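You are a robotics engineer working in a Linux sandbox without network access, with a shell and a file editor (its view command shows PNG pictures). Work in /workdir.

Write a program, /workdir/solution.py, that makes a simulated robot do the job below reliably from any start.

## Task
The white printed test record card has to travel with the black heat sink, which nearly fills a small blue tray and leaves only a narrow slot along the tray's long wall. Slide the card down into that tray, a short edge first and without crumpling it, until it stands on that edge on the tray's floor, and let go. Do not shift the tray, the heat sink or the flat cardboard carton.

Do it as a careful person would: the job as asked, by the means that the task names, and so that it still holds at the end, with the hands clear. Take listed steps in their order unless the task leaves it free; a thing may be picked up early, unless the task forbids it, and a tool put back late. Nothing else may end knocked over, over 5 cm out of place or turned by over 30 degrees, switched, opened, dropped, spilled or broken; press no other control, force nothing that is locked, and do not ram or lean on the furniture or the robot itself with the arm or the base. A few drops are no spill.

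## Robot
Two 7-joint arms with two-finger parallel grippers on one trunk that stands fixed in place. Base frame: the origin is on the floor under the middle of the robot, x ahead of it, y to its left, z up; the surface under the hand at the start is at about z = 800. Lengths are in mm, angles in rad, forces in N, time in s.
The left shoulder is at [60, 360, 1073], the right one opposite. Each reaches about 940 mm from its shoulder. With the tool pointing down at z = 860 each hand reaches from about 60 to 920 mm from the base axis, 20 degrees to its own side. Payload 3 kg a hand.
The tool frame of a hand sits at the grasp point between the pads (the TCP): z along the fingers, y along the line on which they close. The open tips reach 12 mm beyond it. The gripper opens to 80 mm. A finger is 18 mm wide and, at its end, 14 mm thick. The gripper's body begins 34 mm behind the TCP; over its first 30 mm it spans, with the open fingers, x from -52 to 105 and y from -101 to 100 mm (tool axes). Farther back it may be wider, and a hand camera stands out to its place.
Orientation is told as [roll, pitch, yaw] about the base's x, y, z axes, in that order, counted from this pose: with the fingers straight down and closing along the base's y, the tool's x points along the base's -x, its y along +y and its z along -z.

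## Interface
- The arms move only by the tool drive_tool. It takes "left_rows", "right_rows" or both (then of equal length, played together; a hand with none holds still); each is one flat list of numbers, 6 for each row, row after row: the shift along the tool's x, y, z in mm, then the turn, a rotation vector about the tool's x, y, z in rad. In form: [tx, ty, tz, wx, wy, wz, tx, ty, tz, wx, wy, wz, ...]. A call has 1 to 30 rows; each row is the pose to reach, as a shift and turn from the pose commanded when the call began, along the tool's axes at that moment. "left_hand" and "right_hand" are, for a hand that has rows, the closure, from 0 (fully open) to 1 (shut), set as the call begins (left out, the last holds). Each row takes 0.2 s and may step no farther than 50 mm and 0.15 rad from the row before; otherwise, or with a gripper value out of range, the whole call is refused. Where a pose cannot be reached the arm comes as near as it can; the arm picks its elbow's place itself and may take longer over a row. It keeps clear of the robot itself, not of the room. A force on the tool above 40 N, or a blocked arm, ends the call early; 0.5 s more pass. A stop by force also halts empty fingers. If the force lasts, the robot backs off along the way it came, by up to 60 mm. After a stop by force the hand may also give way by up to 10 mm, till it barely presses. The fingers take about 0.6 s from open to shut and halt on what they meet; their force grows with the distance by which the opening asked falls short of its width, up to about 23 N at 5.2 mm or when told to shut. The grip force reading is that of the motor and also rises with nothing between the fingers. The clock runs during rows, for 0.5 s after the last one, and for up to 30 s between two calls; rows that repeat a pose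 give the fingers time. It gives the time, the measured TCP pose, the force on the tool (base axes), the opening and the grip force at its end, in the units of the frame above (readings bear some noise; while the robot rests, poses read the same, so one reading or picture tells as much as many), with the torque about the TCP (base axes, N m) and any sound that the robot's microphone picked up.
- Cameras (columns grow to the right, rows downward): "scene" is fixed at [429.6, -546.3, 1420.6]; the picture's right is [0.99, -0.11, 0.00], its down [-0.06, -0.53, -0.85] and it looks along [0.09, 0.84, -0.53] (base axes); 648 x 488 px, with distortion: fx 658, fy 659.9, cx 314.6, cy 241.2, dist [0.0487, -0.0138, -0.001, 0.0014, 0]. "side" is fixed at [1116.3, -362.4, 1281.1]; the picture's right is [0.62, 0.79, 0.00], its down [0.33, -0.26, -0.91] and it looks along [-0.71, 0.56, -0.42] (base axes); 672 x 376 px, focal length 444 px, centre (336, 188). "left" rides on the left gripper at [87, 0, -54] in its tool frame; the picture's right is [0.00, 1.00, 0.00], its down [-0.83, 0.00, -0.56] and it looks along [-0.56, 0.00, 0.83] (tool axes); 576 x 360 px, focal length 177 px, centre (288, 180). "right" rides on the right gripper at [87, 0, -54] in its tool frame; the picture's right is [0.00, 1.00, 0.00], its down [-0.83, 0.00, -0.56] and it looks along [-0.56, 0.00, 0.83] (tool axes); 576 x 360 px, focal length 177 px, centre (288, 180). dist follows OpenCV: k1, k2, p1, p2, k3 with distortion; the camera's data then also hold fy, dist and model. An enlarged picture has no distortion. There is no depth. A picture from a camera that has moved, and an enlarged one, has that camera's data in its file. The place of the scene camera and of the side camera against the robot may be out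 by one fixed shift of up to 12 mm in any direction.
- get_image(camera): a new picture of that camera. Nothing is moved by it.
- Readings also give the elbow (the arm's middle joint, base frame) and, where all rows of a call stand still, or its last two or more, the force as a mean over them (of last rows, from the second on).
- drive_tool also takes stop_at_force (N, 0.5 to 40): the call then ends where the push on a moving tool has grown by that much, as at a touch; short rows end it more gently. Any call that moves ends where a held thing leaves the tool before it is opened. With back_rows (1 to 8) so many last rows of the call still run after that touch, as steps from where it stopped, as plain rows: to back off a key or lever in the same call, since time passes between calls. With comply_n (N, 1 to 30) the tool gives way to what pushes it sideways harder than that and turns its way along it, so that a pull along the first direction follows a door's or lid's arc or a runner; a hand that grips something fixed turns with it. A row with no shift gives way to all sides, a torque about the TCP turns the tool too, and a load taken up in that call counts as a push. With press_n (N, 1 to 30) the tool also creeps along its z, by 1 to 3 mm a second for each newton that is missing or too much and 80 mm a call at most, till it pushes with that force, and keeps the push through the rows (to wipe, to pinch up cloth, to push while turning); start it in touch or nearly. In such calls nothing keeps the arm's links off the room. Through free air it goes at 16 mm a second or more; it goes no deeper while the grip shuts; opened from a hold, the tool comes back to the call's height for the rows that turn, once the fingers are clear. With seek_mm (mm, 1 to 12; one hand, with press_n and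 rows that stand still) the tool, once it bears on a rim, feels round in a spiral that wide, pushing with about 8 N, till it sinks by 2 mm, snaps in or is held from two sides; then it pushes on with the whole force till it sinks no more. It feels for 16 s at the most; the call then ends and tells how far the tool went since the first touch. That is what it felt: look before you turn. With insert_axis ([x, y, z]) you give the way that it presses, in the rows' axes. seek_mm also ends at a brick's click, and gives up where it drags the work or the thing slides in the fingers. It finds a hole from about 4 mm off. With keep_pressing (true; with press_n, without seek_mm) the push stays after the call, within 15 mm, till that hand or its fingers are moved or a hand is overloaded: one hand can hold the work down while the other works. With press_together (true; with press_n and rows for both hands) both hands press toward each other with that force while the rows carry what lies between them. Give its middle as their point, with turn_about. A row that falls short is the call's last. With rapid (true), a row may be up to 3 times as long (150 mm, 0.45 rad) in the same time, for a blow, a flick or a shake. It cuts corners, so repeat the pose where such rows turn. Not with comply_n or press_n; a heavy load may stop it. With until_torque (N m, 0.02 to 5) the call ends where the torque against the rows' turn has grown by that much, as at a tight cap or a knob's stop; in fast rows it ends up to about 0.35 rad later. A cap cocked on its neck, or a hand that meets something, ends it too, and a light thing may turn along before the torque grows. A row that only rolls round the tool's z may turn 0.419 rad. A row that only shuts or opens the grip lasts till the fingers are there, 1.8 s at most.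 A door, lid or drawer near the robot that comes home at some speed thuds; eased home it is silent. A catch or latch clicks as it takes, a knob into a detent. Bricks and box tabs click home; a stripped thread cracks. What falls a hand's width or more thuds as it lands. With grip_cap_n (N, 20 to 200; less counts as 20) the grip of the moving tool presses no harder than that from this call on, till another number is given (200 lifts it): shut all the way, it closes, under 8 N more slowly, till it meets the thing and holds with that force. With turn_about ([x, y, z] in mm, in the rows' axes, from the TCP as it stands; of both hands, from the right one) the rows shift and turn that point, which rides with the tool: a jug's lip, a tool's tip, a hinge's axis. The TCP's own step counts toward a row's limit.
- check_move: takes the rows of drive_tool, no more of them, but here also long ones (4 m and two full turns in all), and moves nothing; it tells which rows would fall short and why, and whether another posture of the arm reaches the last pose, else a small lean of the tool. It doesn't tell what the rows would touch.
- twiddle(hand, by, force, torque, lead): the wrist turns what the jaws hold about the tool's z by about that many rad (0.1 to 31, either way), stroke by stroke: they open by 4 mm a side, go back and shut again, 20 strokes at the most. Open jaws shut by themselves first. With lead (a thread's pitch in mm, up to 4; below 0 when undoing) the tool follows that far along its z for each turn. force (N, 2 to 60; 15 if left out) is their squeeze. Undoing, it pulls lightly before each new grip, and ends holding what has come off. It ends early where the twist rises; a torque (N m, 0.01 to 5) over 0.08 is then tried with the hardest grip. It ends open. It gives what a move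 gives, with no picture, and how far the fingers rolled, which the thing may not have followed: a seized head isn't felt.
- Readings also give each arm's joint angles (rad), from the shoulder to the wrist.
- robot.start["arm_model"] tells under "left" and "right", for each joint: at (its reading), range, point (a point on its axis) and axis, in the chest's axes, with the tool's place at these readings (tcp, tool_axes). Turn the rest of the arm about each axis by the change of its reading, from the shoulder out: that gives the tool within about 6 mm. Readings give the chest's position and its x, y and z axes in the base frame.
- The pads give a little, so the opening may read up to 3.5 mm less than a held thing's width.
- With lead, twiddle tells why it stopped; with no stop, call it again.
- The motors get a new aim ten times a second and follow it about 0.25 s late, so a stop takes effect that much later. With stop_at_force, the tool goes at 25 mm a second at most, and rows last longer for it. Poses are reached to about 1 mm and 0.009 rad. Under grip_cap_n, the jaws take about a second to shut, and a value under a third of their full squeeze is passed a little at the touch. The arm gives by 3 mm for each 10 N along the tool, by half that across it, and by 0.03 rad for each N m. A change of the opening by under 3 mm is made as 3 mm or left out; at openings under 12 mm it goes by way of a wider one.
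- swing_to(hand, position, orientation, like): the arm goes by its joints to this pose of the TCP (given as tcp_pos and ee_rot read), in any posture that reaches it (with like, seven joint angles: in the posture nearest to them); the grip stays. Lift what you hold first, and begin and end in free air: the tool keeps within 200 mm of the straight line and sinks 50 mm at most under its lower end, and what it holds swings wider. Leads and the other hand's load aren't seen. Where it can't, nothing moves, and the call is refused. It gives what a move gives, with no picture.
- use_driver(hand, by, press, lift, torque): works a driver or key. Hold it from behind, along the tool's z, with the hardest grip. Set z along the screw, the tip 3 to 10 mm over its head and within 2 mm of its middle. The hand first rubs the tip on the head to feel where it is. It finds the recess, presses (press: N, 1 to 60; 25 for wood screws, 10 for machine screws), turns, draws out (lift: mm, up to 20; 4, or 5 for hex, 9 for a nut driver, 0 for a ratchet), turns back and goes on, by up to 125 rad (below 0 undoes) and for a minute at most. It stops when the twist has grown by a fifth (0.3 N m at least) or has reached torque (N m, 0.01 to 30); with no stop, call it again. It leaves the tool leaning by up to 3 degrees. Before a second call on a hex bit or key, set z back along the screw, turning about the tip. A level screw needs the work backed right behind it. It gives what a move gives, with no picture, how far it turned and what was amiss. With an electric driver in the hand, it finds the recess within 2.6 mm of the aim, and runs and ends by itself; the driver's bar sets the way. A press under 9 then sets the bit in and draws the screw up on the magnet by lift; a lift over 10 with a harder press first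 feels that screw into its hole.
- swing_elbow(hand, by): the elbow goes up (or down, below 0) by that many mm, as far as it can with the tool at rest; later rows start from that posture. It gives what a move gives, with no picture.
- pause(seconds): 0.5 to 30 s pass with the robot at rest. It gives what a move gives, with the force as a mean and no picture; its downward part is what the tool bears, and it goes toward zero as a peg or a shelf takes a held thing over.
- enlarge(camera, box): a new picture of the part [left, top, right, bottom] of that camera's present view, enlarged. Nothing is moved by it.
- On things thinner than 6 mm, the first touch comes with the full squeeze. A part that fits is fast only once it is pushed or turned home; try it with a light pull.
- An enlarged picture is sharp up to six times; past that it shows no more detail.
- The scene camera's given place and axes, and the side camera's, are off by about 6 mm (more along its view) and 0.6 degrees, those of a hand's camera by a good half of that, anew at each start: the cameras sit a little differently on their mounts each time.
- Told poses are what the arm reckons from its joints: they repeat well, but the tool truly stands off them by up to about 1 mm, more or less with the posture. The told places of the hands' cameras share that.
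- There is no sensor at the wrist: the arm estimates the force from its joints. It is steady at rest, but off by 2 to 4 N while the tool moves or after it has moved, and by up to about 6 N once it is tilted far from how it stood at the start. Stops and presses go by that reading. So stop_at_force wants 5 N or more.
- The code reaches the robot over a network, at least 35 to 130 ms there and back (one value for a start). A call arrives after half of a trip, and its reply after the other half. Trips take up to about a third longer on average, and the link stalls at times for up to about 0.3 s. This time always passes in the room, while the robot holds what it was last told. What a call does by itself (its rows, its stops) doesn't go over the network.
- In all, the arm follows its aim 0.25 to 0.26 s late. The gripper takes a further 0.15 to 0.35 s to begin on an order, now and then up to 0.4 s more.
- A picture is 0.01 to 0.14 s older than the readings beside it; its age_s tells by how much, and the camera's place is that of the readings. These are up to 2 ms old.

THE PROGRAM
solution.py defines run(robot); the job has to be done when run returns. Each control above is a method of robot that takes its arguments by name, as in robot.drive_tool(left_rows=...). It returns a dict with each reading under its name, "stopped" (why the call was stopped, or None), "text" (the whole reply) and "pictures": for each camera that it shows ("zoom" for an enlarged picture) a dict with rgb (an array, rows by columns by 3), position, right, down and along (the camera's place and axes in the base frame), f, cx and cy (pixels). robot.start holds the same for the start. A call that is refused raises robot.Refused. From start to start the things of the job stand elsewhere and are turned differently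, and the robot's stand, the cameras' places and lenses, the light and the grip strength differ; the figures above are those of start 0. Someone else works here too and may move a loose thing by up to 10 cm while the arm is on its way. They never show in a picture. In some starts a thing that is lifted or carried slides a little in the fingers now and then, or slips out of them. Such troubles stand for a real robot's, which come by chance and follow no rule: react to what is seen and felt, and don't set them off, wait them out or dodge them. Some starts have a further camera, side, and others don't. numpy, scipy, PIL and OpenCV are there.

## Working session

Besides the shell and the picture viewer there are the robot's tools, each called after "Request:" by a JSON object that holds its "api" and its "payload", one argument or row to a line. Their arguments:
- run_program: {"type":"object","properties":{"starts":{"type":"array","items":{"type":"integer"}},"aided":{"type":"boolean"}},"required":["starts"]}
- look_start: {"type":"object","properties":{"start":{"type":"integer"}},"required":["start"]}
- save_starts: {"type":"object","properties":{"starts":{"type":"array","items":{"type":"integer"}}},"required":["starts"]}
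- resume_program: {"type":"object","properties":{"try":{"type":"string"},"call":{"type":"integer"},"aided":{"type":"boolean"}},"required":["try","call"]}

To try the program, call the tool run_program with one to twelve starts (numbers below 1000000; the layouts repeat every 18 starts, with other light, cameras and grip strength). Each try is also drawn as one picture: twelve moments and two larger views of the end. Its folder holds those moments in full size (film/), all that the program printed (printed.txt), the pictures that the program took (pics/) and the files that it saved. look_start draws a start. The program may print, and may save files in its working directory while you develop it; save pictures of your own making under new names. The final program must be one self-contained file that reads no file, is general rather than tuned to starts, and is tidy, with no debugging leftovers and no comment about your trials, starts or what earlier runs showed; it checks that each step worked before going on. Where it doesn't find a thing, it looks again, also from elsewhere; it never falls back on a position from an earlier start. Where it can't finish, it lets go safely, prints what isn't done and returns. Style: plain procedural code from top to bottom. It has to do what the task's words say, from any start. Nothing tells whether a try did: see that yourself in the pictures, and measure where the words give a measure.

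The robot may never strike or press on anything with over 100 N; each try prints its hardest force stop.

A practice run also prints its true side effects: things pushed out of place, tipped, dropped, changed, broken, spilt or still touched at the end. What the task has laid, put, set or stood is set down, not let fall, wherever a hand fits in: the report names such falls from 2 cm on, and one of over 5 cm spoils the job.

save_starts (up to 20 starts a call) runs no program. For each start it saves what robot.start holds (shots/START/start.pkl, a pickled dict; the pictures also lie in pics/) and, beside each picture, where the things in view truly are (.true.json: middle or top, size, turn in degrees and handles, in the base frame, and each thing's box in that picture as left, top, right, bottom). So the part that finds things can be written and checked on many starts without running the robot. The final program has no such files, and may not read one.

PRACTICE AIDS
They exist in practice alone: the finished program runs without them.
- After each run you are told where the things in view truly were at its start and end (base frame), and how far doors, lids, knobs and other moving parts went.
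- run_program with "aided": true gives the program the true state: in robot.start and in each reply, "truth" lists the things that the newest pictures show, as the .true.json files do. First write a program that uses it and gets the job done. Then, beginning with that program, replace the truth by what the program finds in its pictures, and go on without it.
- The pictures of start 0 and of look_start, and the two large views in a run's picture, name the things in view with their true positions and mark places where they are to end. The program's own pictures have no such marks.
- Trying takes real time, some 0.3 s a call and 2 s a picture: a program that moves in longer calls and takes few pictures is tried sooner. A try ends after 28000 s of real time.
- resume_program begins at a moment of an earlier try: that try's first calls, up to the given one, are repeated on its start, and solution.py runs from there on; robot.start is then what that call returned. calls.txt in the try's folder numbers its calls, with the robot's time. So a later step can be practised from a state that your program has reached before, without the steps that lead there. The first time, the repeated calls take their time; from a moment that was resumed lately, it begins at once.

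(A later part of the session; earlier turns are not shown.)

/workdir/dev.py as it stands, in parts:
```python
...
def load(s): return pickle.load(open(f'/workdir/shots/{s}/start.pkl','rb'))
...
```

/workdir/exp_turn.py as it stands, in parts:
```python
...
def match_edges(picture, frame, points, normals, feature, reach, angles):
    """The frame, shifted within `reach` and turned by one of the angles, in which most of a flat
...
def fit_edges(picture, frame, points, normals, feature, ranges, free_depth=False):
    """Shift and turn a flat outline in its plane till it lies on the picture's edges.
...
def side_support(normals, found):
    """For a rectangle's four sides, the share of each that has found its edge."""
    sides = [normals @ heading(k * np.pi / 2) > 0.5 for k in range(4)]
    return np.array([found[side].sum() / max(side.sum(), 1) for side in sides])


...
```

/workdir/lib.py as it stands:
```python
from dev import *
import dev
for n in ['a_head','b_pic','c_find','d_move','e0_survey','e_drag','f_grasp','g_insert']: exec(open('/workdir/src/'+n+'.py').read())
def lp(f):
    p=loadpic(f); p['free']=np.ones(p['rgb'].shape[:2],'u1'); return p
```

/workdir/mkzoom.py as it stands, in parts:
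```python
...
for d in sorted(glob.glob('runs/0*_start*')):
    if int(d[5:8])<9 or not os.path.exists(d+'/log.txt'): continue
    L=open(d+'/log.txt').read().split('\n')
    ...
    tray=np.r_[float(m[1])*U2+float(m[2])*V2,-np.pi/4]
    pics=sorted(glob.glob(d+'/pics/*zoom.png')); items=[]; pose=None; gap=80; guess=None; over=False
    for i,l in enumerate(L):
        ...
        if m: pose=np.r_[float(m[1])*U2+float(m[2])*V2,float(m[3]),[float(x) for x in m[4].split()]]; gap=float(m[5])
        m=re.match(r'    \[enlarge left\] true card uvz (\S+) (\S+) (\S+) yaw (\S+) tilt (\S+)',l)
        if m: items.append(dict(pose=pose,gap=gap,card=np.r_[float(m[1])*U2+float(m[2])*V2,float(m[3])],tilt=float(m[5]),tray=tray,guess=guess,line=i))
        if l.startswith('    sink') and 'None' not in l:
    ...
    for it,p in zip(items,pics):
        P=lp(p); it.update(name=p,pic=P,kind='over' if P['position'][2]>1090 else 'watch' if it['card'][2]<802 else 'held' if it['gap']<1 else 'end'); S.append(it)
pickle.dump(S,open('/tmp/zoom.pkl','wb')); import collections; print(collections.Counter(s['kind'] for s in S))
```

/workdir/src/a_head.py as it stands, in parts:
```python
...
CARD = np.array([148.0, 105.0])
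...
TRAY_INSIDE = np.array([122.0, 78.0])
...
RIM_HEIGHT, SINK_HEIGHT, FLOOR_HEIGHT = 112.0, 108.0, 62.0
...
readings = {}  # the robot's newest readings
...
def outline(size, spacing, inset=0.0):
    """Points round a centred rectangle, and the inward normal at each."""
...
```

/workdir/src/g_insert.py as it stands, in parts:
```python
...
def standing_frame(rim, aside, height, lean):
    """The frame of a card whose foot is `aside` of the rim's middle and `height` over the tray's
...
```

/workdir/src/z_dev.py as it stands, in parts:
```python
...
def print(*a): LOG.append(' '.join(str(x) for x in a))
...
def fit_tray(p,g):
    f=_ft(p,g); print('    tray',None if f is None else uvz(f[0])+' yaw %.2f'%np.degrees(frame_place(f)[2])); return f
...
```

```bash
cd /workdir && grep -v "forced miss\|clutter\|edge v" runs/031_start1094/log.txt | sed -E 's/ q \[[^]]*\] el [0-9]+//' | cut -c1-175 | sed -n 1,150p
```

```text
true tray 215.0 483.7 885.0
    bench ('364.9 -45.25', np.float64(-357.0), np.float64(537.0))
  drive e0.8/0.004 l t=7.1 uvz 217.8 479.1 1051.5 [ 0.     0.086 -0.794] F [2.1, 0.5, -0.2] gap 80.1 
    [get_image left] true card uvz 302 665 800 yaw 103 tilt 0 z [800.0, 800.0]
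    [enlarge left] true card uvz 302 665 800 yaw 103 tilt 0 z [800.0, 800.0]
    tray 213.8 484.4 910.7 yaw -45.02
    sink 7.382066432044006
  drive e1.9/0.003 l t=10.4 uvz -21.3 586.0 1128.3 [-0.003 -0.003  0.002] F [1.0, 0.0, -0.2] gap 80.1 
  drive e1.0/0.003 r t=12.4 uvz 256.1 584.8 1015.0 [-0.002 -0.206  0.283] F [-0.4, 0.7, -0.1] gap 80.1 
    [get_image right] true card uvz 302 665 800 yaw 103 tilt 0 z [800.0, 800.0]
    lying card uv 299.7 667.0 yaw -77.3
    [enlarge right] true card uvz 302 665 800 yaw 103 tilt 0 z [800.0, 800.0]
    lying card uv 300.0 667.2 yaw -77.4
    [get_image scene] true card uvz 302 665 800 yaw 103 tilt 0 z [800.0, 800.0]
    [get_image left] true card uvz 302 665 800 yaw 103 tilt 0 z [800.0, 800.0]
  drive e1.4/0.007 r t=20.3 uvz 294.6 521.8 990.7 [ 0.002 -0.463  0.784] F [0.9, 0.2, -0.1] gap 80.1 
    [get_image right] true card uvz 302 665 800 yaw 103 tilt 0 z [800.0, 800.0]
    lying card uv 299.5 664.2 yaw -77.2
    [enlarge right] true card uvz 302 665 800 yaw 103 tilt 0 z [800.0, 800.0]
    lying card uv 299.2 664.7 yaw -77.2
    [get_image scene] true card uvz 302 665 800 yaw 103 tilt 0 z [800.0, 800.0]
    [get_image left] true card uvz 302 665 800 yaw 103 tilt 0 z [800.0, 800.0]
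  drive e1.4/0.003 r t=29.0 uvz 210.8 599.3 959.7 [-0.002 -0.462 -0.173] F [-0.3, -2.0, -0.6] gap 80.1 
    [get_image right] true card uvz 302 665 800 yaw 103 tilt 0 z [800.0, 800.0]
    lying card uv 301.1 667.5 yaw -77.6
    [enlarge right] true card uvz 302 665 800 yaw 103 tilt 0 z [800.0, 800.0]
    lying card uv 302.1 668.6 yaw -77.6
    [get_image scene] true card uvz 302 665 800 yaw 103 tilt 0 z [800.0, 800.0]
    [get_image left] true card uvz 302 665 800 yaw 103 tilt 0 z [800.0, 800.0]
  drive e1.0/0.004 r t=38.9 uvz 336.9 583.4 1015.5 [-0.004 -0.211  1.285] F [-0.8, -0.7, 0.0] gap 80.1 
    [get_image right] true card uvz 302 665 800 yaw 103 tilt 0 z [800.0, 800.0]
    lying card uv 300.0 664.1 yaw -77.1
    drag left 78.0 [ 0.   18.   -1.57  0.  ] 33 38 tall 725
  drive e0.6/0.003 r t=47.1 uvz 565.4 141.8 1130.3 [ 0.003 -0.002 -0.002] F [-1.8, 2.5, -0.5] gap 80.1 
  drive e1.2/0.005 l t=54.2 uvz 308.6 679.4 842.0 [-5.000e-03  2.000e-03 -2.915e+00] F [1.1, 1.3, 0.2] gap 80.1 
    [get_image left] true card uvz 302 665 800 yaw 103 tilt 0 z [800.0, 800.0]
    lying card uv 304.2 665.6 yaw -76.9
  drive e1.2/0.007 l t=55.2 uvz 308.8 679.7 821.6 [ 0.005 -0.007 -2.915] F [1.4, -0.6, 0.5] gap 80.1 
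  drive e11.7/0.002 l t=56.6 uvz 309.7 679.1 812.4 [ 2.000e-03  0.000e+00 -2.915e+00] F [1.4, -0.2, 1.0] gap 80.1 stopped in row 4 (left hand): the force on the tool changed b
    [get_image left] true card uvz 302 665 800 yaw 103 tilt 0 z [800.0, 800.0]
    lying card uv 304.2 665.9 yaw -76.9
  drive e1.0/0.005 l t=58.1 uvz 310.1 680.1 812.0 [ 2.000e-03  5.000e-03 -2.915e+00] F [-1.9, -0.9, 16.7] gap 79.8 
  drive e1.2/0.007 l t=66.6 uvz 505.9 423.6 811.8 [ 0.000e+00  3.000e-03 -3.424e+00] F [4.4, 2.3, 16.2] gap 79.4 
  drive e12.9/0.010 l t=67.7 uvz 503.1 420.8 834.5 [-2.000e-03 -7.000e-03 -3.434e+00] F [0.6, 0.8, -2.5] gap 80.1 
  drive e1.1/0.001 l t=75.5 uvz -21.4 587.7 1129.3 [-0.001  0.     0.   ] F [0.4, 0.3, -0.6] gap 80.1 
  drive e0.8/0.003 r t=77.7 uvz 484.7 413.3 988.8 [-0.003  0.08  -0.789] F [-0.8, 0.5, 0.8] gap 80.1 
    [get_image right] true card uvz 489 429 800 yaw 73 tilt 0 z [800.0, 800.0]
    lying card uv 489.3 431.1 yaw 72.9
    drag right 78.0 [26.    0.   -0.79  0.  ] 7 8 tall 0
  drive e1.4/0.003 r t=83.0 uvz 476.1 454.6 843.5 [ 0.003 -0.002  0.485] F [-1.1, 1.1, 0.2] gap 80.1 
    [get_image right] true card uvz 489 429 800 yaw 73 tilt 0 z [800.0, 800.0]
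    lying card uv 489.1 429.5 yaw 72.9
  drive e0.8/0.003 r t=84.1 uvz 477.6 454.1 820.1 [ 0.003 -0.002  0.485] F [-1.1, 1.4, 0.9] gap 80.1 
  drive e12.2/0.002 r t=85.5 uvz 478.2 455.0 812.8 [ 0.002 -0.002  0.485] F [-0.9, 1.2, 1.0] gap 80.1 stopped in row 4 (right hand): the force on the tool changed by as much a
    [get_image right] true card uvz 490 429 800 yaw 73 tilt 0 z [800.0, 800.0]
    lying card uv 490.1 429.9 yaw 73.0
  drive e1.4/0.002 r t=86.9 uvz 477.4 455.2 812.2 [-0.002  0.     0.485] F [-1.6, -1.0, 16.1] gap 79.4 
  drive e2.1/0.013 r t=89.4 uvz 485.9 421.6 812.5 [ 0.    -0.007  0.106] F [0.2, 4.6, 16.9] gap 79.8 
  drive e10.5/0.010 r t=90.6 uvz 486.1 417.9 837.7 [0.    0.003 0.098] F [-1.8, 0.0, -1.2] gap 80.1 
  drive e1.1/0.005 r t=93.9 uvz 484.7 395.1 989.4 [-0.005  0.086 -0.791] F [-1.1, 1.0, -2.1] gap 80.1 
    [get_image right] true card uvz 487 391 800 yaw 52 tilt 0 z [800.0, 800.0]
    lying card uv 486.8 392.7 yaw 51.1
  drive e0.3/0.002 l t=98.6 uvz 54.6 571.9 1132.8 [ 0.    -0.661 -1.423] F [0.5, 0.3, -3.2] gap 80.1 
    [get_image left] true card uvz 487 391 800 yaw 52 tilt 0 z [800.0, 800.0]
    [enlarge left] true card uvz 487 391 800 yaw 52 tilt 0 z [800.0, 800.0]
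    tray 214.9 485.8 911.4 yaw -44.77
  drive e0.5/0.007 r t=102.5 uvz 498.1 288.4 890.5 [ 1.578 -0.007 -0.679] F [0.7, -5.3, 0.7] gap 39.9 
    [get_image right] true card uvz 487 391 800 yaw 52 tilt 0 z [800.0, 800.0]
    lying card uv 487.3 392.3 yaw 51.6
  drive e1.1/0.005 r t=104.0 uvz 498.2 288.3 799.1 [ 1.566  0.    -0.676] F [1.6, -3.7, 1.2] gap 39.9 
  drive e1.1/0.004 r t=106.9 uvz 492.5 341.7 800.3 [ 1.571  0.004 -0.675] F [2.1, -4.0, 0.0] gap 39.9 
  drive e1.0/0.002 r t=108.7 uvz 492.9 343.7 800.2 [ 1.571 -0.002 -0.676] F [1.2, -4.7, 2.0] gap 0.0 
  drive e0.7/0.004 r t=109.8 uvz 492.8 342.2 824.8 [ 1.571  0.003 -0.67 ] F [1.5, -3.3, -1.2] gap 0.0 
  drive e1.1/0.004 r t=118.0 uvz 213.1 452.9 1080.1 [ 0.    -0.003 -0.782] F [0.0, -0.2, 0.8] gap 0.0 
    [enlarge left] true card uvz 212 453 1032 yaw 133 tilt 90 z [958.0, 1107.0]
    tray 214.6 486.0 911.5 yaw -44.76
    upright 210.8 456.8 1032.1 rot -0.3 lean 0.0 support 0.93
  drive e0.4/0.007 r t=120.3 uvz 216.8 450.6 1047.3 [ 0.    -0.002 -0.782] F [-1.4, -0.1, 1.1] gap 0.0 
    [enlarge left] true card uvz 216 450 1000 yaw 132 tilt 90 z [925.0, 1074.0]
    tray 215.6 485.8 910.9 yaw -44.43
    upright 214.0 454.8 1000.0 rot -0.3 lean 0.0 support 0.90
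  drive e0.6/0.007 r t=123.3 uvz 218.6 450.0 1006.7 [-0.005 -0.011 -0.782] F [-0.7, 0.1, 0.9] gap 0.0 
    [enlarge left] true card uvz 218 450 959 yaw -141 tilt 90 z [885.0, 1033.0]
    sides True
  drive e0.7/0.007 r t=125.0 uvz 218.7 459.5 989.9 [-0.038 -0.01  -0.775] F [-1.2, -0.5, -0.1] gap 0.0 
    [enlarge left] true card uvz 218 457 942 yaw -135 tilt 92 z [868.0, 1016.0]
    sides True
  drive e0.1/0.001 r t=126.0 uvz 218.6 459.8 983.8 [-0.046 -0.007 -0.775] F [-0.9, 0.2, 2.0] gap 0.0 
    TRAYMOVED [493.0, 190.0, 885.0] [494. 190. 885.]
    [enlarge left] true card uvz 218 457 936 yaw -140 tilt 93 z [862.0, 1010.0]
    sides True
    OUTCOME down
  drive e0.1/0.000 r t=127.8 uvz 218.6 459.9 983.9 [-0.046 -0.007 -0.775] F [-0.8, -0.3, 0.3] gap 11.9 
  drive e0.5/0.000 r t=129.3 uvz 218.6 466.2 983.5 [-0.046 -0.007 -0.775] F [-1.6, -0.5, -0.3] gap 11.9 
  drive e0.8/0.000 r t=130.7 uvz 218.1 465.2 983.5 [-0.046 -0.007 -0.775] F [-1.1, 0.0, 0.0] gap 16.1 
  drive e0.8/0.000 r t=132.3 uvz 218.5 466.1 984.5 [-0.046 -0.007 -0.775] F [-1.7, 0.2, -0.5] gap 22.0 
  drive e0.6/0.000 r t=134.2 uvz 218.6 466.1 983.3 [-0.046 -0.007 -0.775] F [-1.3, 0.1, 0.0] gap 50.0 
  drive e0.3/0.000 r t=135.8 uvz 218.8 465.9 1044.7 [-0.046 -0.007 -0.775] F [-1.4, 1.1, 0.5] gap 50.0 
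    [enlarge left] true card uvz 218 462 935 yaw -134 tilt 97 z [862.0, 1009.0]
    tray 214.3 486.0 911.9 yaw -44.75
    upright 215.9 466.5 936.0 rot -0.4 lean 6.3 support 0.70
    upright 213.9 468.4 940.2 rot 3.1 lean 8.8 support 0.73
  drive e92.7/0.306 l t=139.6 uvz 152.9 527.2 1088.4 [-0.028 -0.223 -1.081] F [5.1, 4.9, -0.1] gap 79.1 stopped in row 9 (left hand): the force on the tool passed its limit at
     TEXT ['left hand out of reach, approached as far as the arm can: row 8 (row 8: the arm would meet the other arm; short by 8.0 mm and 0.035 rad)']
    [get_image left] true card uvz 218 462 935 yaw -134 tilt 97 z [862.0, 1009.0]
    [enlarge left] true card uvz 218 462 935 yaw -134 tilt 97 z [862.0, 1009.0]
    tray 214.3 484.6 910.9 yaw -44.86
    sink 7.681552035438759
  drive e4.8/0.019 l t=143.0 uvz -23.5 582.7 1129.7 [ 0.    -0.009  0.019] F [1.1, 0.3, -0.8] gap 80.1 
  drive e0.6/0.007 l t=143.7 uvz -20.9 587.5 1130.0 [0.007 0.002 0.   ] F [1.5, 0.2, -1.7] gap 80.1 
  drive e0.7/0.003 r t=145.7 uvz 481.8 392.2 988.9 [ 0.     0.086 -0.791] F [0.2, 1.0, -0.2] gap 80.1 
    [get_image right] true card uvz 218 462 935 yaw -134 tilt 97 z [862.0, 1009.0]
    [enlarge right] true card uvz 218 462 935 yaw -134 tilt 97 z [862.0, 1009.0]
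    [get_image scene] true card uvz 218 462 935 yaw -134 tilt 97 z [862.0, 1009.0]
    [get_image left] true card uvz 218 462 935 yaw -134 tilt 97 z [862.0, 1009.0]
  drive e2.6/0.005 r t=156.8 uvz 14.3 414.9 985.1 [-0.005  0.101 -0.571] F [-1.4, -0.1, 0.0] gap 80.1 
    [get_image right] true card uvz 218 468 932 yaw -135 tilt 109 z [862.0, 1002.0]
    lying card None
    [enlarge right] true card uvz 218 468 932 yaw -135 tilt 109 z [862.0, 1002.0]
    lying card None
    [get_image scene] true card uvz 218 468 932 yaw -135 tilt 109 z [862.0, 1002.0]
    [get_image left] true card uvz 218 468 932 yaw -135 tilt 109 z [862.0, 1002.0]
  drive e1.3/0.007 r t=168.8 uvz 15.3 274.6 989.7 [ 0.003 -0.463  0.78 ] F [1.5, -1.0, 0.8] gap 80.1 
    [get_image right] true card uvz 218 468 932 yaw -135 tilt 109 z [862.0, 1002.0]
    lying card None
    [enlarge right] true card uvz 218 468 932 yaw -135 tilt 109 z [862.0, 1002.0]
    lying card None
    [get_image scene] true card uvz 218 468 932 yaw -135 tilt 109 z [862.0, 1002.0]
    [get_image left] true card uvz 218 468 932 yaw -135 tilt 109 z [862.0, 1002.0]
  drive e1.3/0.007 r t=179.9 uvz -36.1 395.6 945.7 [-0.007 -0.319 -0.433] F [-0.9, 0.5, -0.3] gap 80.1 
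    [get_image right] true card uvz 218 468 932 yaw -135 tilt 109 z [862.0, 1002.0]
    lying card None
    [enlarge right] true card uvz 218 468 932 yaw -135 tilt 109 z [862.0, 1002.0]
    lying card None
    [get_image scene] true card uvz 218 468 932 yaw -135 tilt 109 z [862.0, 1002.0]
    [get_image left] true card uvz 218 468 932 yaw -135 tilt 109 z [862.0, 1002.0]
  drive e1.4/0.002 r t=193.9 uvz 21.6 413.3 987.9 [0.    0.081 2.351] F [-1.1, 1.2, -0.3] gap 80.1 
    [get_image right] true card uvz 218 468 932 yaw -135 tilt 109 z [862.0, 1002.0]
    lying card uv 34.7 418.0 yaw -45.5
    drag right 0.0 [-50.   -18.     0.26   0.  ] 8 83 tall 5
  drive e1.5/0.005 r t=208.7 uvz -16.7 400.6 843.5 [-0.002 -0.003 -0.538] F [-3.2, -0.1, 2.0] gap 0.0 
    [get_image right] true card uvz 218 468 932 yaw -135 tilt 109 z [862.0, 1002.0]
    lying card None
    [enlarge right] true card uvz 218 468 932 yaw -135 tilt 109 z [862.0, 1002.0]
    lying card uv 24.9 417.2 yaw -45.4
  drive e0.9/0.002 r t=209.8 uvz -14.6 400.3 820.5 [ 0.001  0.002 -0.531] F [-1.8, 0.0, 1.7] gap 0.0 
  drive e12.0/0.002 r t=211.0 uvz -15.1 400.5 812.7 [ 0.002  0.    -0.532] F [-1.5, 1.7, 0.5] gap 9.8 stopped in row 4 (right hand): the force on the tool passed its limit at 
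    [get_image right] true card uvz 218 468 932 yaw -135 tilt 109 z [862.0, 1002.0]
    lying card uv 22.8 418.1 yaw -45.1
  drive e0.4/0.001 r t=212.9 uvz -15.1 400.5 812.5 [ 0.     0.    -0.532] F [-3.6, -6.9, 18.1] gap 4.9 
```

View /workdir/runs/031_start1094/film.png

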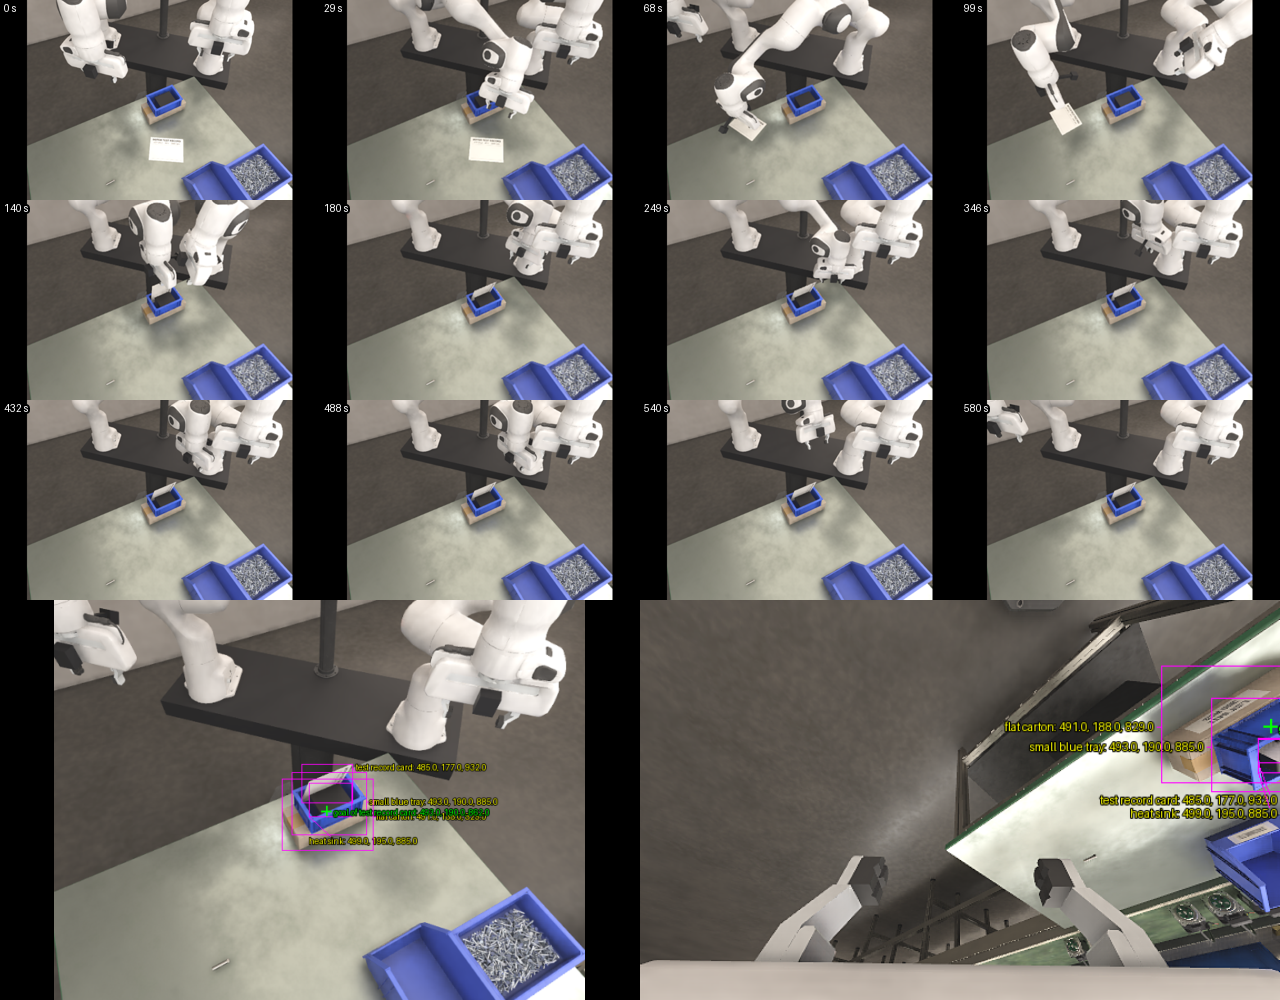

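```bash
cd /workdir && grep -v "forced miss\|clutter\|edge v\|true card" runs/031_start1094/log.txt | sed -E 's/ q \[[^]]*\] el [0-9]+//' | cut -c1-260 | sed -n 88,125p; echo; grep -h "drag .* 0.0 " runs/0[12]*/log.txt | wc -l;  grep -H -A8 "drag [a-z]* 0.0 " runs/0[12]*/log.txt | grep -v "true card\|lying" | grep "drag\|stopped" | sed -E 's/ q \[[^]]*\] el [0-9]+//' | cut -c1-210 | head -30; ls runs/031_start1094/pics | grep zoom.png | head -12
```

```text
    lying card None
  drive e1.4/0.002 r t=193.9 uvz 21.6 413.3 987.9 [0.    0.081 2.351] F [-1.1, 1.2, -0.3] gap 80.1 
    lying card uv 34.7 418.0 yaw -45.5
    drag right 0.0 [-50.   -18.     0.26   0.  ] 8 83 tall 5
  drive e1.5/0.005 r t=208.7 uvz -16.7 400.6 843.5 [-0.002 -0.003 -0.538] F [-3.2, -0.1, 2.0] gap 0.0 
    lying card None
    lying card uv 24.9 417.2 yaw -45.4
  drive e0.9/0.002 r t=209.8 uvz -14.6 400.3 820.5 [ 0.001  0.002 -0.531] F [-1.8, 0.0, 1.7] gap 0.0 
  drive e12.0/0.002 r t=211.0 uvz -15.1 400.5 812.7 [ 0.002  0.    -0.532] F [-1.5, 1.7, 0.5] gap 9.8 stopped in row 4 (right hand): the force on the tool passed its limit at 40 N (the readings are from after the stop); the commanded pose is now the measured o
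    lying card uv 22.8 418.1 yaw -45.1
  drive e0.4/0.001 r t=212.9 uvz -15.1 400.5 812.5 [ 0.     0.    -0.532] F [-3.6, -6.9, 18.1] gap 4.9 
  drive e72.4/0.001 r t=214.0 uvz -9.8 410.4 812.6 [-0.001  0.    -0.532] F [3.3, -0.3, 1.2] gap 4.2 stopped in row 3 (right hand): the force on the tool passed its limit at 40 N (the readings are from after the stop); the commanded pose is now the measured on
  drive e6.1/0.005 r t=215.2 uvz -14.6 406.8 847.8 [ 0.     0.003 -0.527] F [-0.5, 1.6, -1.6] gap 3.8 
  drive e0.7/0.004 r t=217.1 uvz 34.4 418.2 987.0 [ 0.     0.108 -0.562] F [-1.9, 0.2, 0.0] gap 79.8 
    lying card None
  drive e0.7/0.005 r t=225.4 uvz 13.2 416.2 986.9 [-0.002  0.105 -0.572] F [-1.2, -1.1, 1.4] gap 79.8 
    lying card None
  drive e1.1/0.007 r t=237.0 uvz 11.2 277.0 989.6 [-0.004 -0.463  0.782] F [0.8, -1.6, 0.2] gap 79.8 
    lying card None
    lying card uv 22.0 413.1 yaw -45.6
    drag right 78.0 [-15.     0.     1.05   0.  ] 2 84 tall 299
  drive e0.6/0.007 r t=249.2 uvz 7.4 412.8 842.8 [-0.002  0.007  0.25 ] F [-1.9, -0.1, 1.6] gap 79.8 
    lying card uv 22.6 418.0 yaw -45.6
  drive e1.3/0.002 r t=250.2 uvz 7.8 412.9 819.7 [-0.002 -0.002  0.25 ] F [-0.4, 0.0, -1.0] gap 79.8 
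  drive e11.8/0.003 r t=251.7 uvz 6.9 413.5 812.5 [ 0.002 -0.003  0.251] F [0.0, -0.3, -1.8] gap 79.8 stopped in row 4 (right hand): the force on the tool changed by as much as was asked; the commanded pose now lies on the row's line, as far along as the tool 
    lying card uv 21.5 416.6 yaw -45.5
  drive e0.7/0.001 r t=253.1 uvz 6.6 413.7 812.4 [0.    0.    0.251] F [-2.1, -5.8, 16.4] gap 79.8 
  drive e11.1/0.003 r t=254.0 uvz 6.9 414.2 812.5 [0.    0.003 0.25 ] F [-0.8, 0.3, -0.9] gap 79.8 stopped in row 1 (right hand): the force on the tool passed its limit at 40 N (the readings are from after the stop); the commanded pose is now the measured one
  drive e1.0/0.002 r t=255.1 uvz 6.9 414.7 846.6 [0.    0.005 0.251] F [-0.4, 1.5, 0.5] gap 79.8 
  drive e0.5/0.002 r t=258.1 uvz 21.2 412.8 987.5 [ 0.     0.105 -0.567] F [-2.5, 0.6, 1.5] gap 79.8 
    lying card uv 21.9 420.5 yaw -45.5
    drag right 62.0 [-35.    0.    3.4   0. ] 2 84 tall 159
  drive e1.0/0.004 r t=273.9 uvz -13.9 420.7 843.1 [0.    0.003 2.613] F [-0.6, 2.1, 2.7] gap 61.9 
    lying card uv 33.3 421.2 yaw -45.7
  drive e1.2/0.005 r t=275.0 uvz -12.0 421.1 820.9 [-5.000e-03 -2.000e-03  2.611e+00] F [0.5, -0.9, 1.5] gap 61.9 
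  drive e12.0/0.004 r t=276.5 uvz -12.7 421.4 812.7 [-4.000e-03 -2.000e-03  2.611e+00] F [0.3, -0.6, 3.1] gap 61.9 stopped in row 5 (right hand): the force on the tool changed by as much as was asked; the commanded pose now lies on the row's line, as far along
    lying card uv 27.0 417.6 yaw -45.9
  drive e1.8/0.006 r t=277.9 uvz -13.0 422.6 812.2 [0.    0.    2.603] F [1.2, -2.8, 17.1] gap 61.9 

7
runs/010_start25/log.txt:    drag right 0.0 [-50.   -32.     1.83   0.  ] 13 23 tall 0
runs/010_start25/log.txt-  drive e11.7/0.004 r t=20.9 uvz 567.2 523.5 812.4 [0.    0.    2.065] F [-1.6, -1.5, -0.3] gap 0.0 stopped in row 4 (right hand): the force on the tool changed by as much as was asked;
runs/010_start7/log.txt:    drag right 0.0 [-35.   -18.     2.62   0.25] 15 23 tall 0
runs/010_start7/log.txt-  drive e12.2/0.005 r t=23.1 uvz 573.6 550.1 814.4 [-0.005  0.25   2.845] F [-1.6, 0.6, -2.8] gap 0.0 stopped in row 4 (right hand): the force on the tool changed by as much as was asked
runs/022_start367/log.txt:    drag right 0.0 [-50.   -32.     1.83   0.  ] 13 21 tall 0
runs/024_start547/log.txt:    drag right 0.0 [-50.   -18.     2.09   0.  ] 14 22 tall 0
runs/024_start547/log.txt-  drive e12.2/0.005 r t=21.8 uvz 552.3 530.1 812.9 [-2.000e-03  5.000e-03  2.319e+00] F [-1.2, 1.8, -0.3] gap 0.0 stopped in row 4 (right hand): the force on the tool changed by as muc
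runs/024_start551/log.txt:    drag right 0.0 [-50.   -32.     1.31   0.  ] 11 26 tall 0
runs/024_start551/log.txt-  drive e12.0/0.005 r t=25.9 uvz 650.8 485.2 812.7 [-0.005  0.     0.564] F [0.2, 0.9, 1.7] gap 0.0 stopped in row 4 (right hand): the force on the tool changed by as much as was asked
runs/027_start727/log.txt:    drag right 0.0 [-50.   -32.     1.83   0.  ] 13 22 tall 0
runs/027_start727/log.txt-  drive e11.9/0.002 r t=18.9 uvz 566.8 528.6 812.6 [ 2.000e-03 -2.000e-03  2.067e+00] F [0.0, -1.0, 2.0] gap 0.0 stopped in row 4 (right hand): the force on the tool changed by as much
runs/028_start556/log.txt:    drag right 0.0 [-50.   -43.     4.19   0.6 ] 11 30 tall 0
runs/028_start556/log.txt-  drive e12.6/0.007 r t=71.3 uvz 702.7 577.0 815.6 [-0.007  0.602  3.4  ] F [0.1, -1.3, 1.1] gap 0.0 stopped in row 4 (right hand): the force on the tool changed by as much as was aske
004_zoom.png
009_zoom.png
015_zoom.png
021_zoom.png
061_zoom.png
073_zoom.png
075_zoom.png
077_zoom.png
080_zoom.png
082_zoom.png
090_zoom.png
094_zoom.png
```

View /workdir/runs/031_start1094/pics/090_zoom.png

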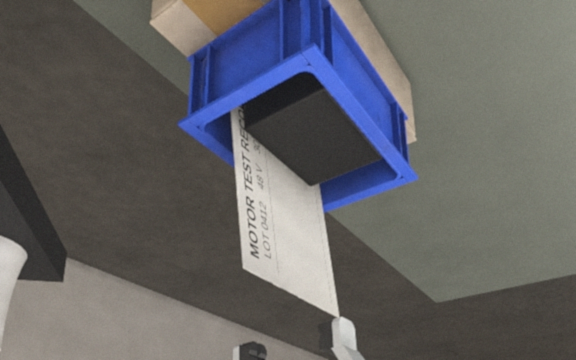

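```bash
cd /workdir && for s in 1080 1082 1083 1088 1090 1093 1096; do grep -B1 "stands in" runs/031_start$s/log.txt | head -1; done; grep -h "Looking again" -l runs/*/log.txt runs/*/printed.txt | sort -u; grep -A14 "left the tool" runs/022_start374/log.txt | sed -E 's/ q \[[^]]*\] el [0-9]+//' | cut -c1-200 | head -40
```

```text
    upright 202.8 458.7 934.4 rot -0.2 lean 3.8 support 0.73
    upright 354.5 519.0 938.6 rot 0.2 lean 6.3 support 1.00
    upright 229.7 413.3 935.4 rot -0.3 lean 3.8 support 0.72
    upright 352.1 403.3 933.3 rot -0.8 lean 1.2 support 0.76
    upright 205.3 517.3 938.5 rot 0.1 lean 6.2 support 1.00
    upright 351.7 512.6 934.8 rot 0.3 lean 6.3 support 1.00
    upright 404.2 542.4 933.5 rot -1.2 lean 3.8 support 0.95
```

```bash
cd /workdir && sed -i "s/if int(d\[5:8\])<9/if int(d[5:8])<11/; s/pics=sorted(glob.glob(d+'\/pics\/\*zoom.png'))/pics=sorted(glob.glob(d+'\/pics\/*zoom.png'))/" mkzoom.py && python3 - <<'EOF'
s=open('mkzoom.py').read()
s=s.replace(r"""m=re.match(r'    \[enlarge left\] true card uvz (\S+) (\S+) (\S+) yaw (\S+) tilt (\S+)',l)""",r"""m=re.match(r'    \[enlarge (?:left|right)\] true card uvz (\S+) (\S+) (\S+) yaw (\S+) tilt (\S+)',l)""")
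s=s.replace("guess=guess,line=i))","guess=guess,line=i,ok=L[i+1].startswith(('    tray','    upright','    sides','  drive')) and 'left' in l))")
s=s.replace("        P=lp(p);","        if not it['ok']: continue\n        P=lp(p);")
s=s.replace("'over' if P['position'][2]>1090","'over' if P['along'][2]<-0.85 or (P['position'][2]>1090 and d[5:8]!='031')")
open('mkzoom.py','w').write(s)
EOF
python3 mkzoom.py; cat > t16.py <<'EOF'
from lib import *
import pickle
from multiprocessing import Pool
S=pickle.load(open('/tmp/zoom.pkl','rb'))
S=[s for s in S if s['guess'] is not None and s['pose'] is not None and (s['kind']=='end' or (s['name'][5:8] in ('027','031') and (s['kind']=='watch' or (s['kind']=='held' and 940<s['card'][2]<970))))]
def fit(picture, guess, reach, swing, hidden, fd):
    points, normals = outline(CARD, 3.0, inset=3)
    shown = points[:, 0] <= CARD[0] / 2 - hidden
    points, normals = points[shown], normals[shown]
    angles = np.arange(-swing, swing + 0.01, 0.025)
    frame = match_edges(picture, guess, points, normals, whiteness, reach, angles)
    frame, found = fit_edges(picture, frame, points, normals, whiteness, (3, 2, 1.5), free_depth=fd)
    ends, sides = (side_support(normals, found)[first::2] for first in (0, 1))
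    return frame, found.mean() * (ends.max() > 0.25) * (sides.max() > 0.5)
def job(i):
    s=S[i]
    readings['right_tcp_pos']=s['pose'][:3]; readings['right_ee_rot']=np.array([0,0,-.785])
    picture=s['pic']; rim=fit_tray(picture,s['guess'])
    if rim is None: return None
    sink_face=7.5-30; wall, depth = -TRAY_INSIDE[1] / 2, RIM_HEIGHT - FLOOR_HEIGHT
    out=[]
    for fd,n in ((False,8),(True,8),(False,16)):
        best=0;cnt=0
        for aside in np.linspace(sink_face - 1, wall + 1, n):
            for lean in np.arctan2([sink_face - aside, wall - aside], [SINK_HEIGHT - FLOOR_HEIGHT, depth]):
                expected = standing_frame(rim, aside, 0, lean)
                frame, support = fit(picture, expected, 10, 0.025, depth + 10, fd)
                off = np.abs((frame[0] - expected[0]) @ expected[1])
                if off[0] < 4 and off[1] < 11 and off[2]<8:
                    best=max(best,support); cnt+=support>0.7
        out+=[round(best,2),cnt]
    return out
if __name__=='__main__':
    cv2.setNumThreads(1)
    R=Pool(2).map(job,range(len(S)))
    for kind in ('end','held','watch'):
        for s,r in zip(S,R):
            if s['kind']==kind and (r is None or (min(r[0::2])<0.9 if kind=='end' else max(r[0::2])>0.6)): print(kind,s['name'],s['card'][2],s['tilt'],r and [float(x) for x in r])
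        print(kind,sum(s['kind']==kind for s in S))
EOF
time python3 t16.py
```

```text
Counter({'held': 316, 'watch': 64, 'over': 63, 'end': 57})
end runs/011_start106/pics/084_zoom.png 936.0 96.0 [0.88, 2.0, 1.0, 3.0, 0.94, 5.0]
end runs/024_start552/pics/079_zoom.png 936.0 93.0 [0.82, 2.0, 1.0, 3.0, 0.92, 3.0]
end runs/027_start735/pics/072_zoom.png 936.0 95.0 [0.84, 1.0, 1.0, 3.0, 0.86, 3.0]
end runs/031_start1094/pics/090_zoom.png 935.0 97.0 [0.71, 1.0, 1.0, 2.0, 0.91, 1.0]
end runs/031_start1094/pics/094_zoom.png 935.0 97.0 [0.0, 0.0, 0.0, 0.0, 0.0, 0.0]
end 57
held runs/027_start543/pics/055_zoom.png 944.0 92.0 [0.69, 0.0, 0.0, 0.0, 0.69, 0.0]
held runs/027_start548/pics/053_zoom.png 963.0 90.0 [0.55, 0.0, 0.85, 1.0, 0.55, 0.0]
held runs/027_start548/pics/056_zoom.png 944.0 92.0 [0.8, 1.0, 0.8, 2.0, 0.8, 2.0]
held runs/027_start550/pics/068_zoom.png 961.0 90.0 [0.46, 0.0, 0.81, 1.0, 0.49, 0.0]
held runs/027_start550/pics/071_zoom.png 942.0 93.0 [0.47, 0.0, 0.78, 2.0, 0.48, 0.0]
held runs/027_start727/pics/056_zoom.png 943.0 93.0 [0.46, 0.0, 0.73, 1.0, 0.46, 0.0]
held runs/027_start735/pics/059_zoom.png 961.0 90.0 [0.42, 0.0, 0.83, 1.0, 0.52, 0.0]
held runs/027_start735/pics/061_zoom.png 944.0 92.0 [0.62, 0.0, 0.0, 0.0, 0.62, 0.0]
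held 38
watch 19
real	2m34.276s
user	4m50.553s
sys	0m0.317s
```

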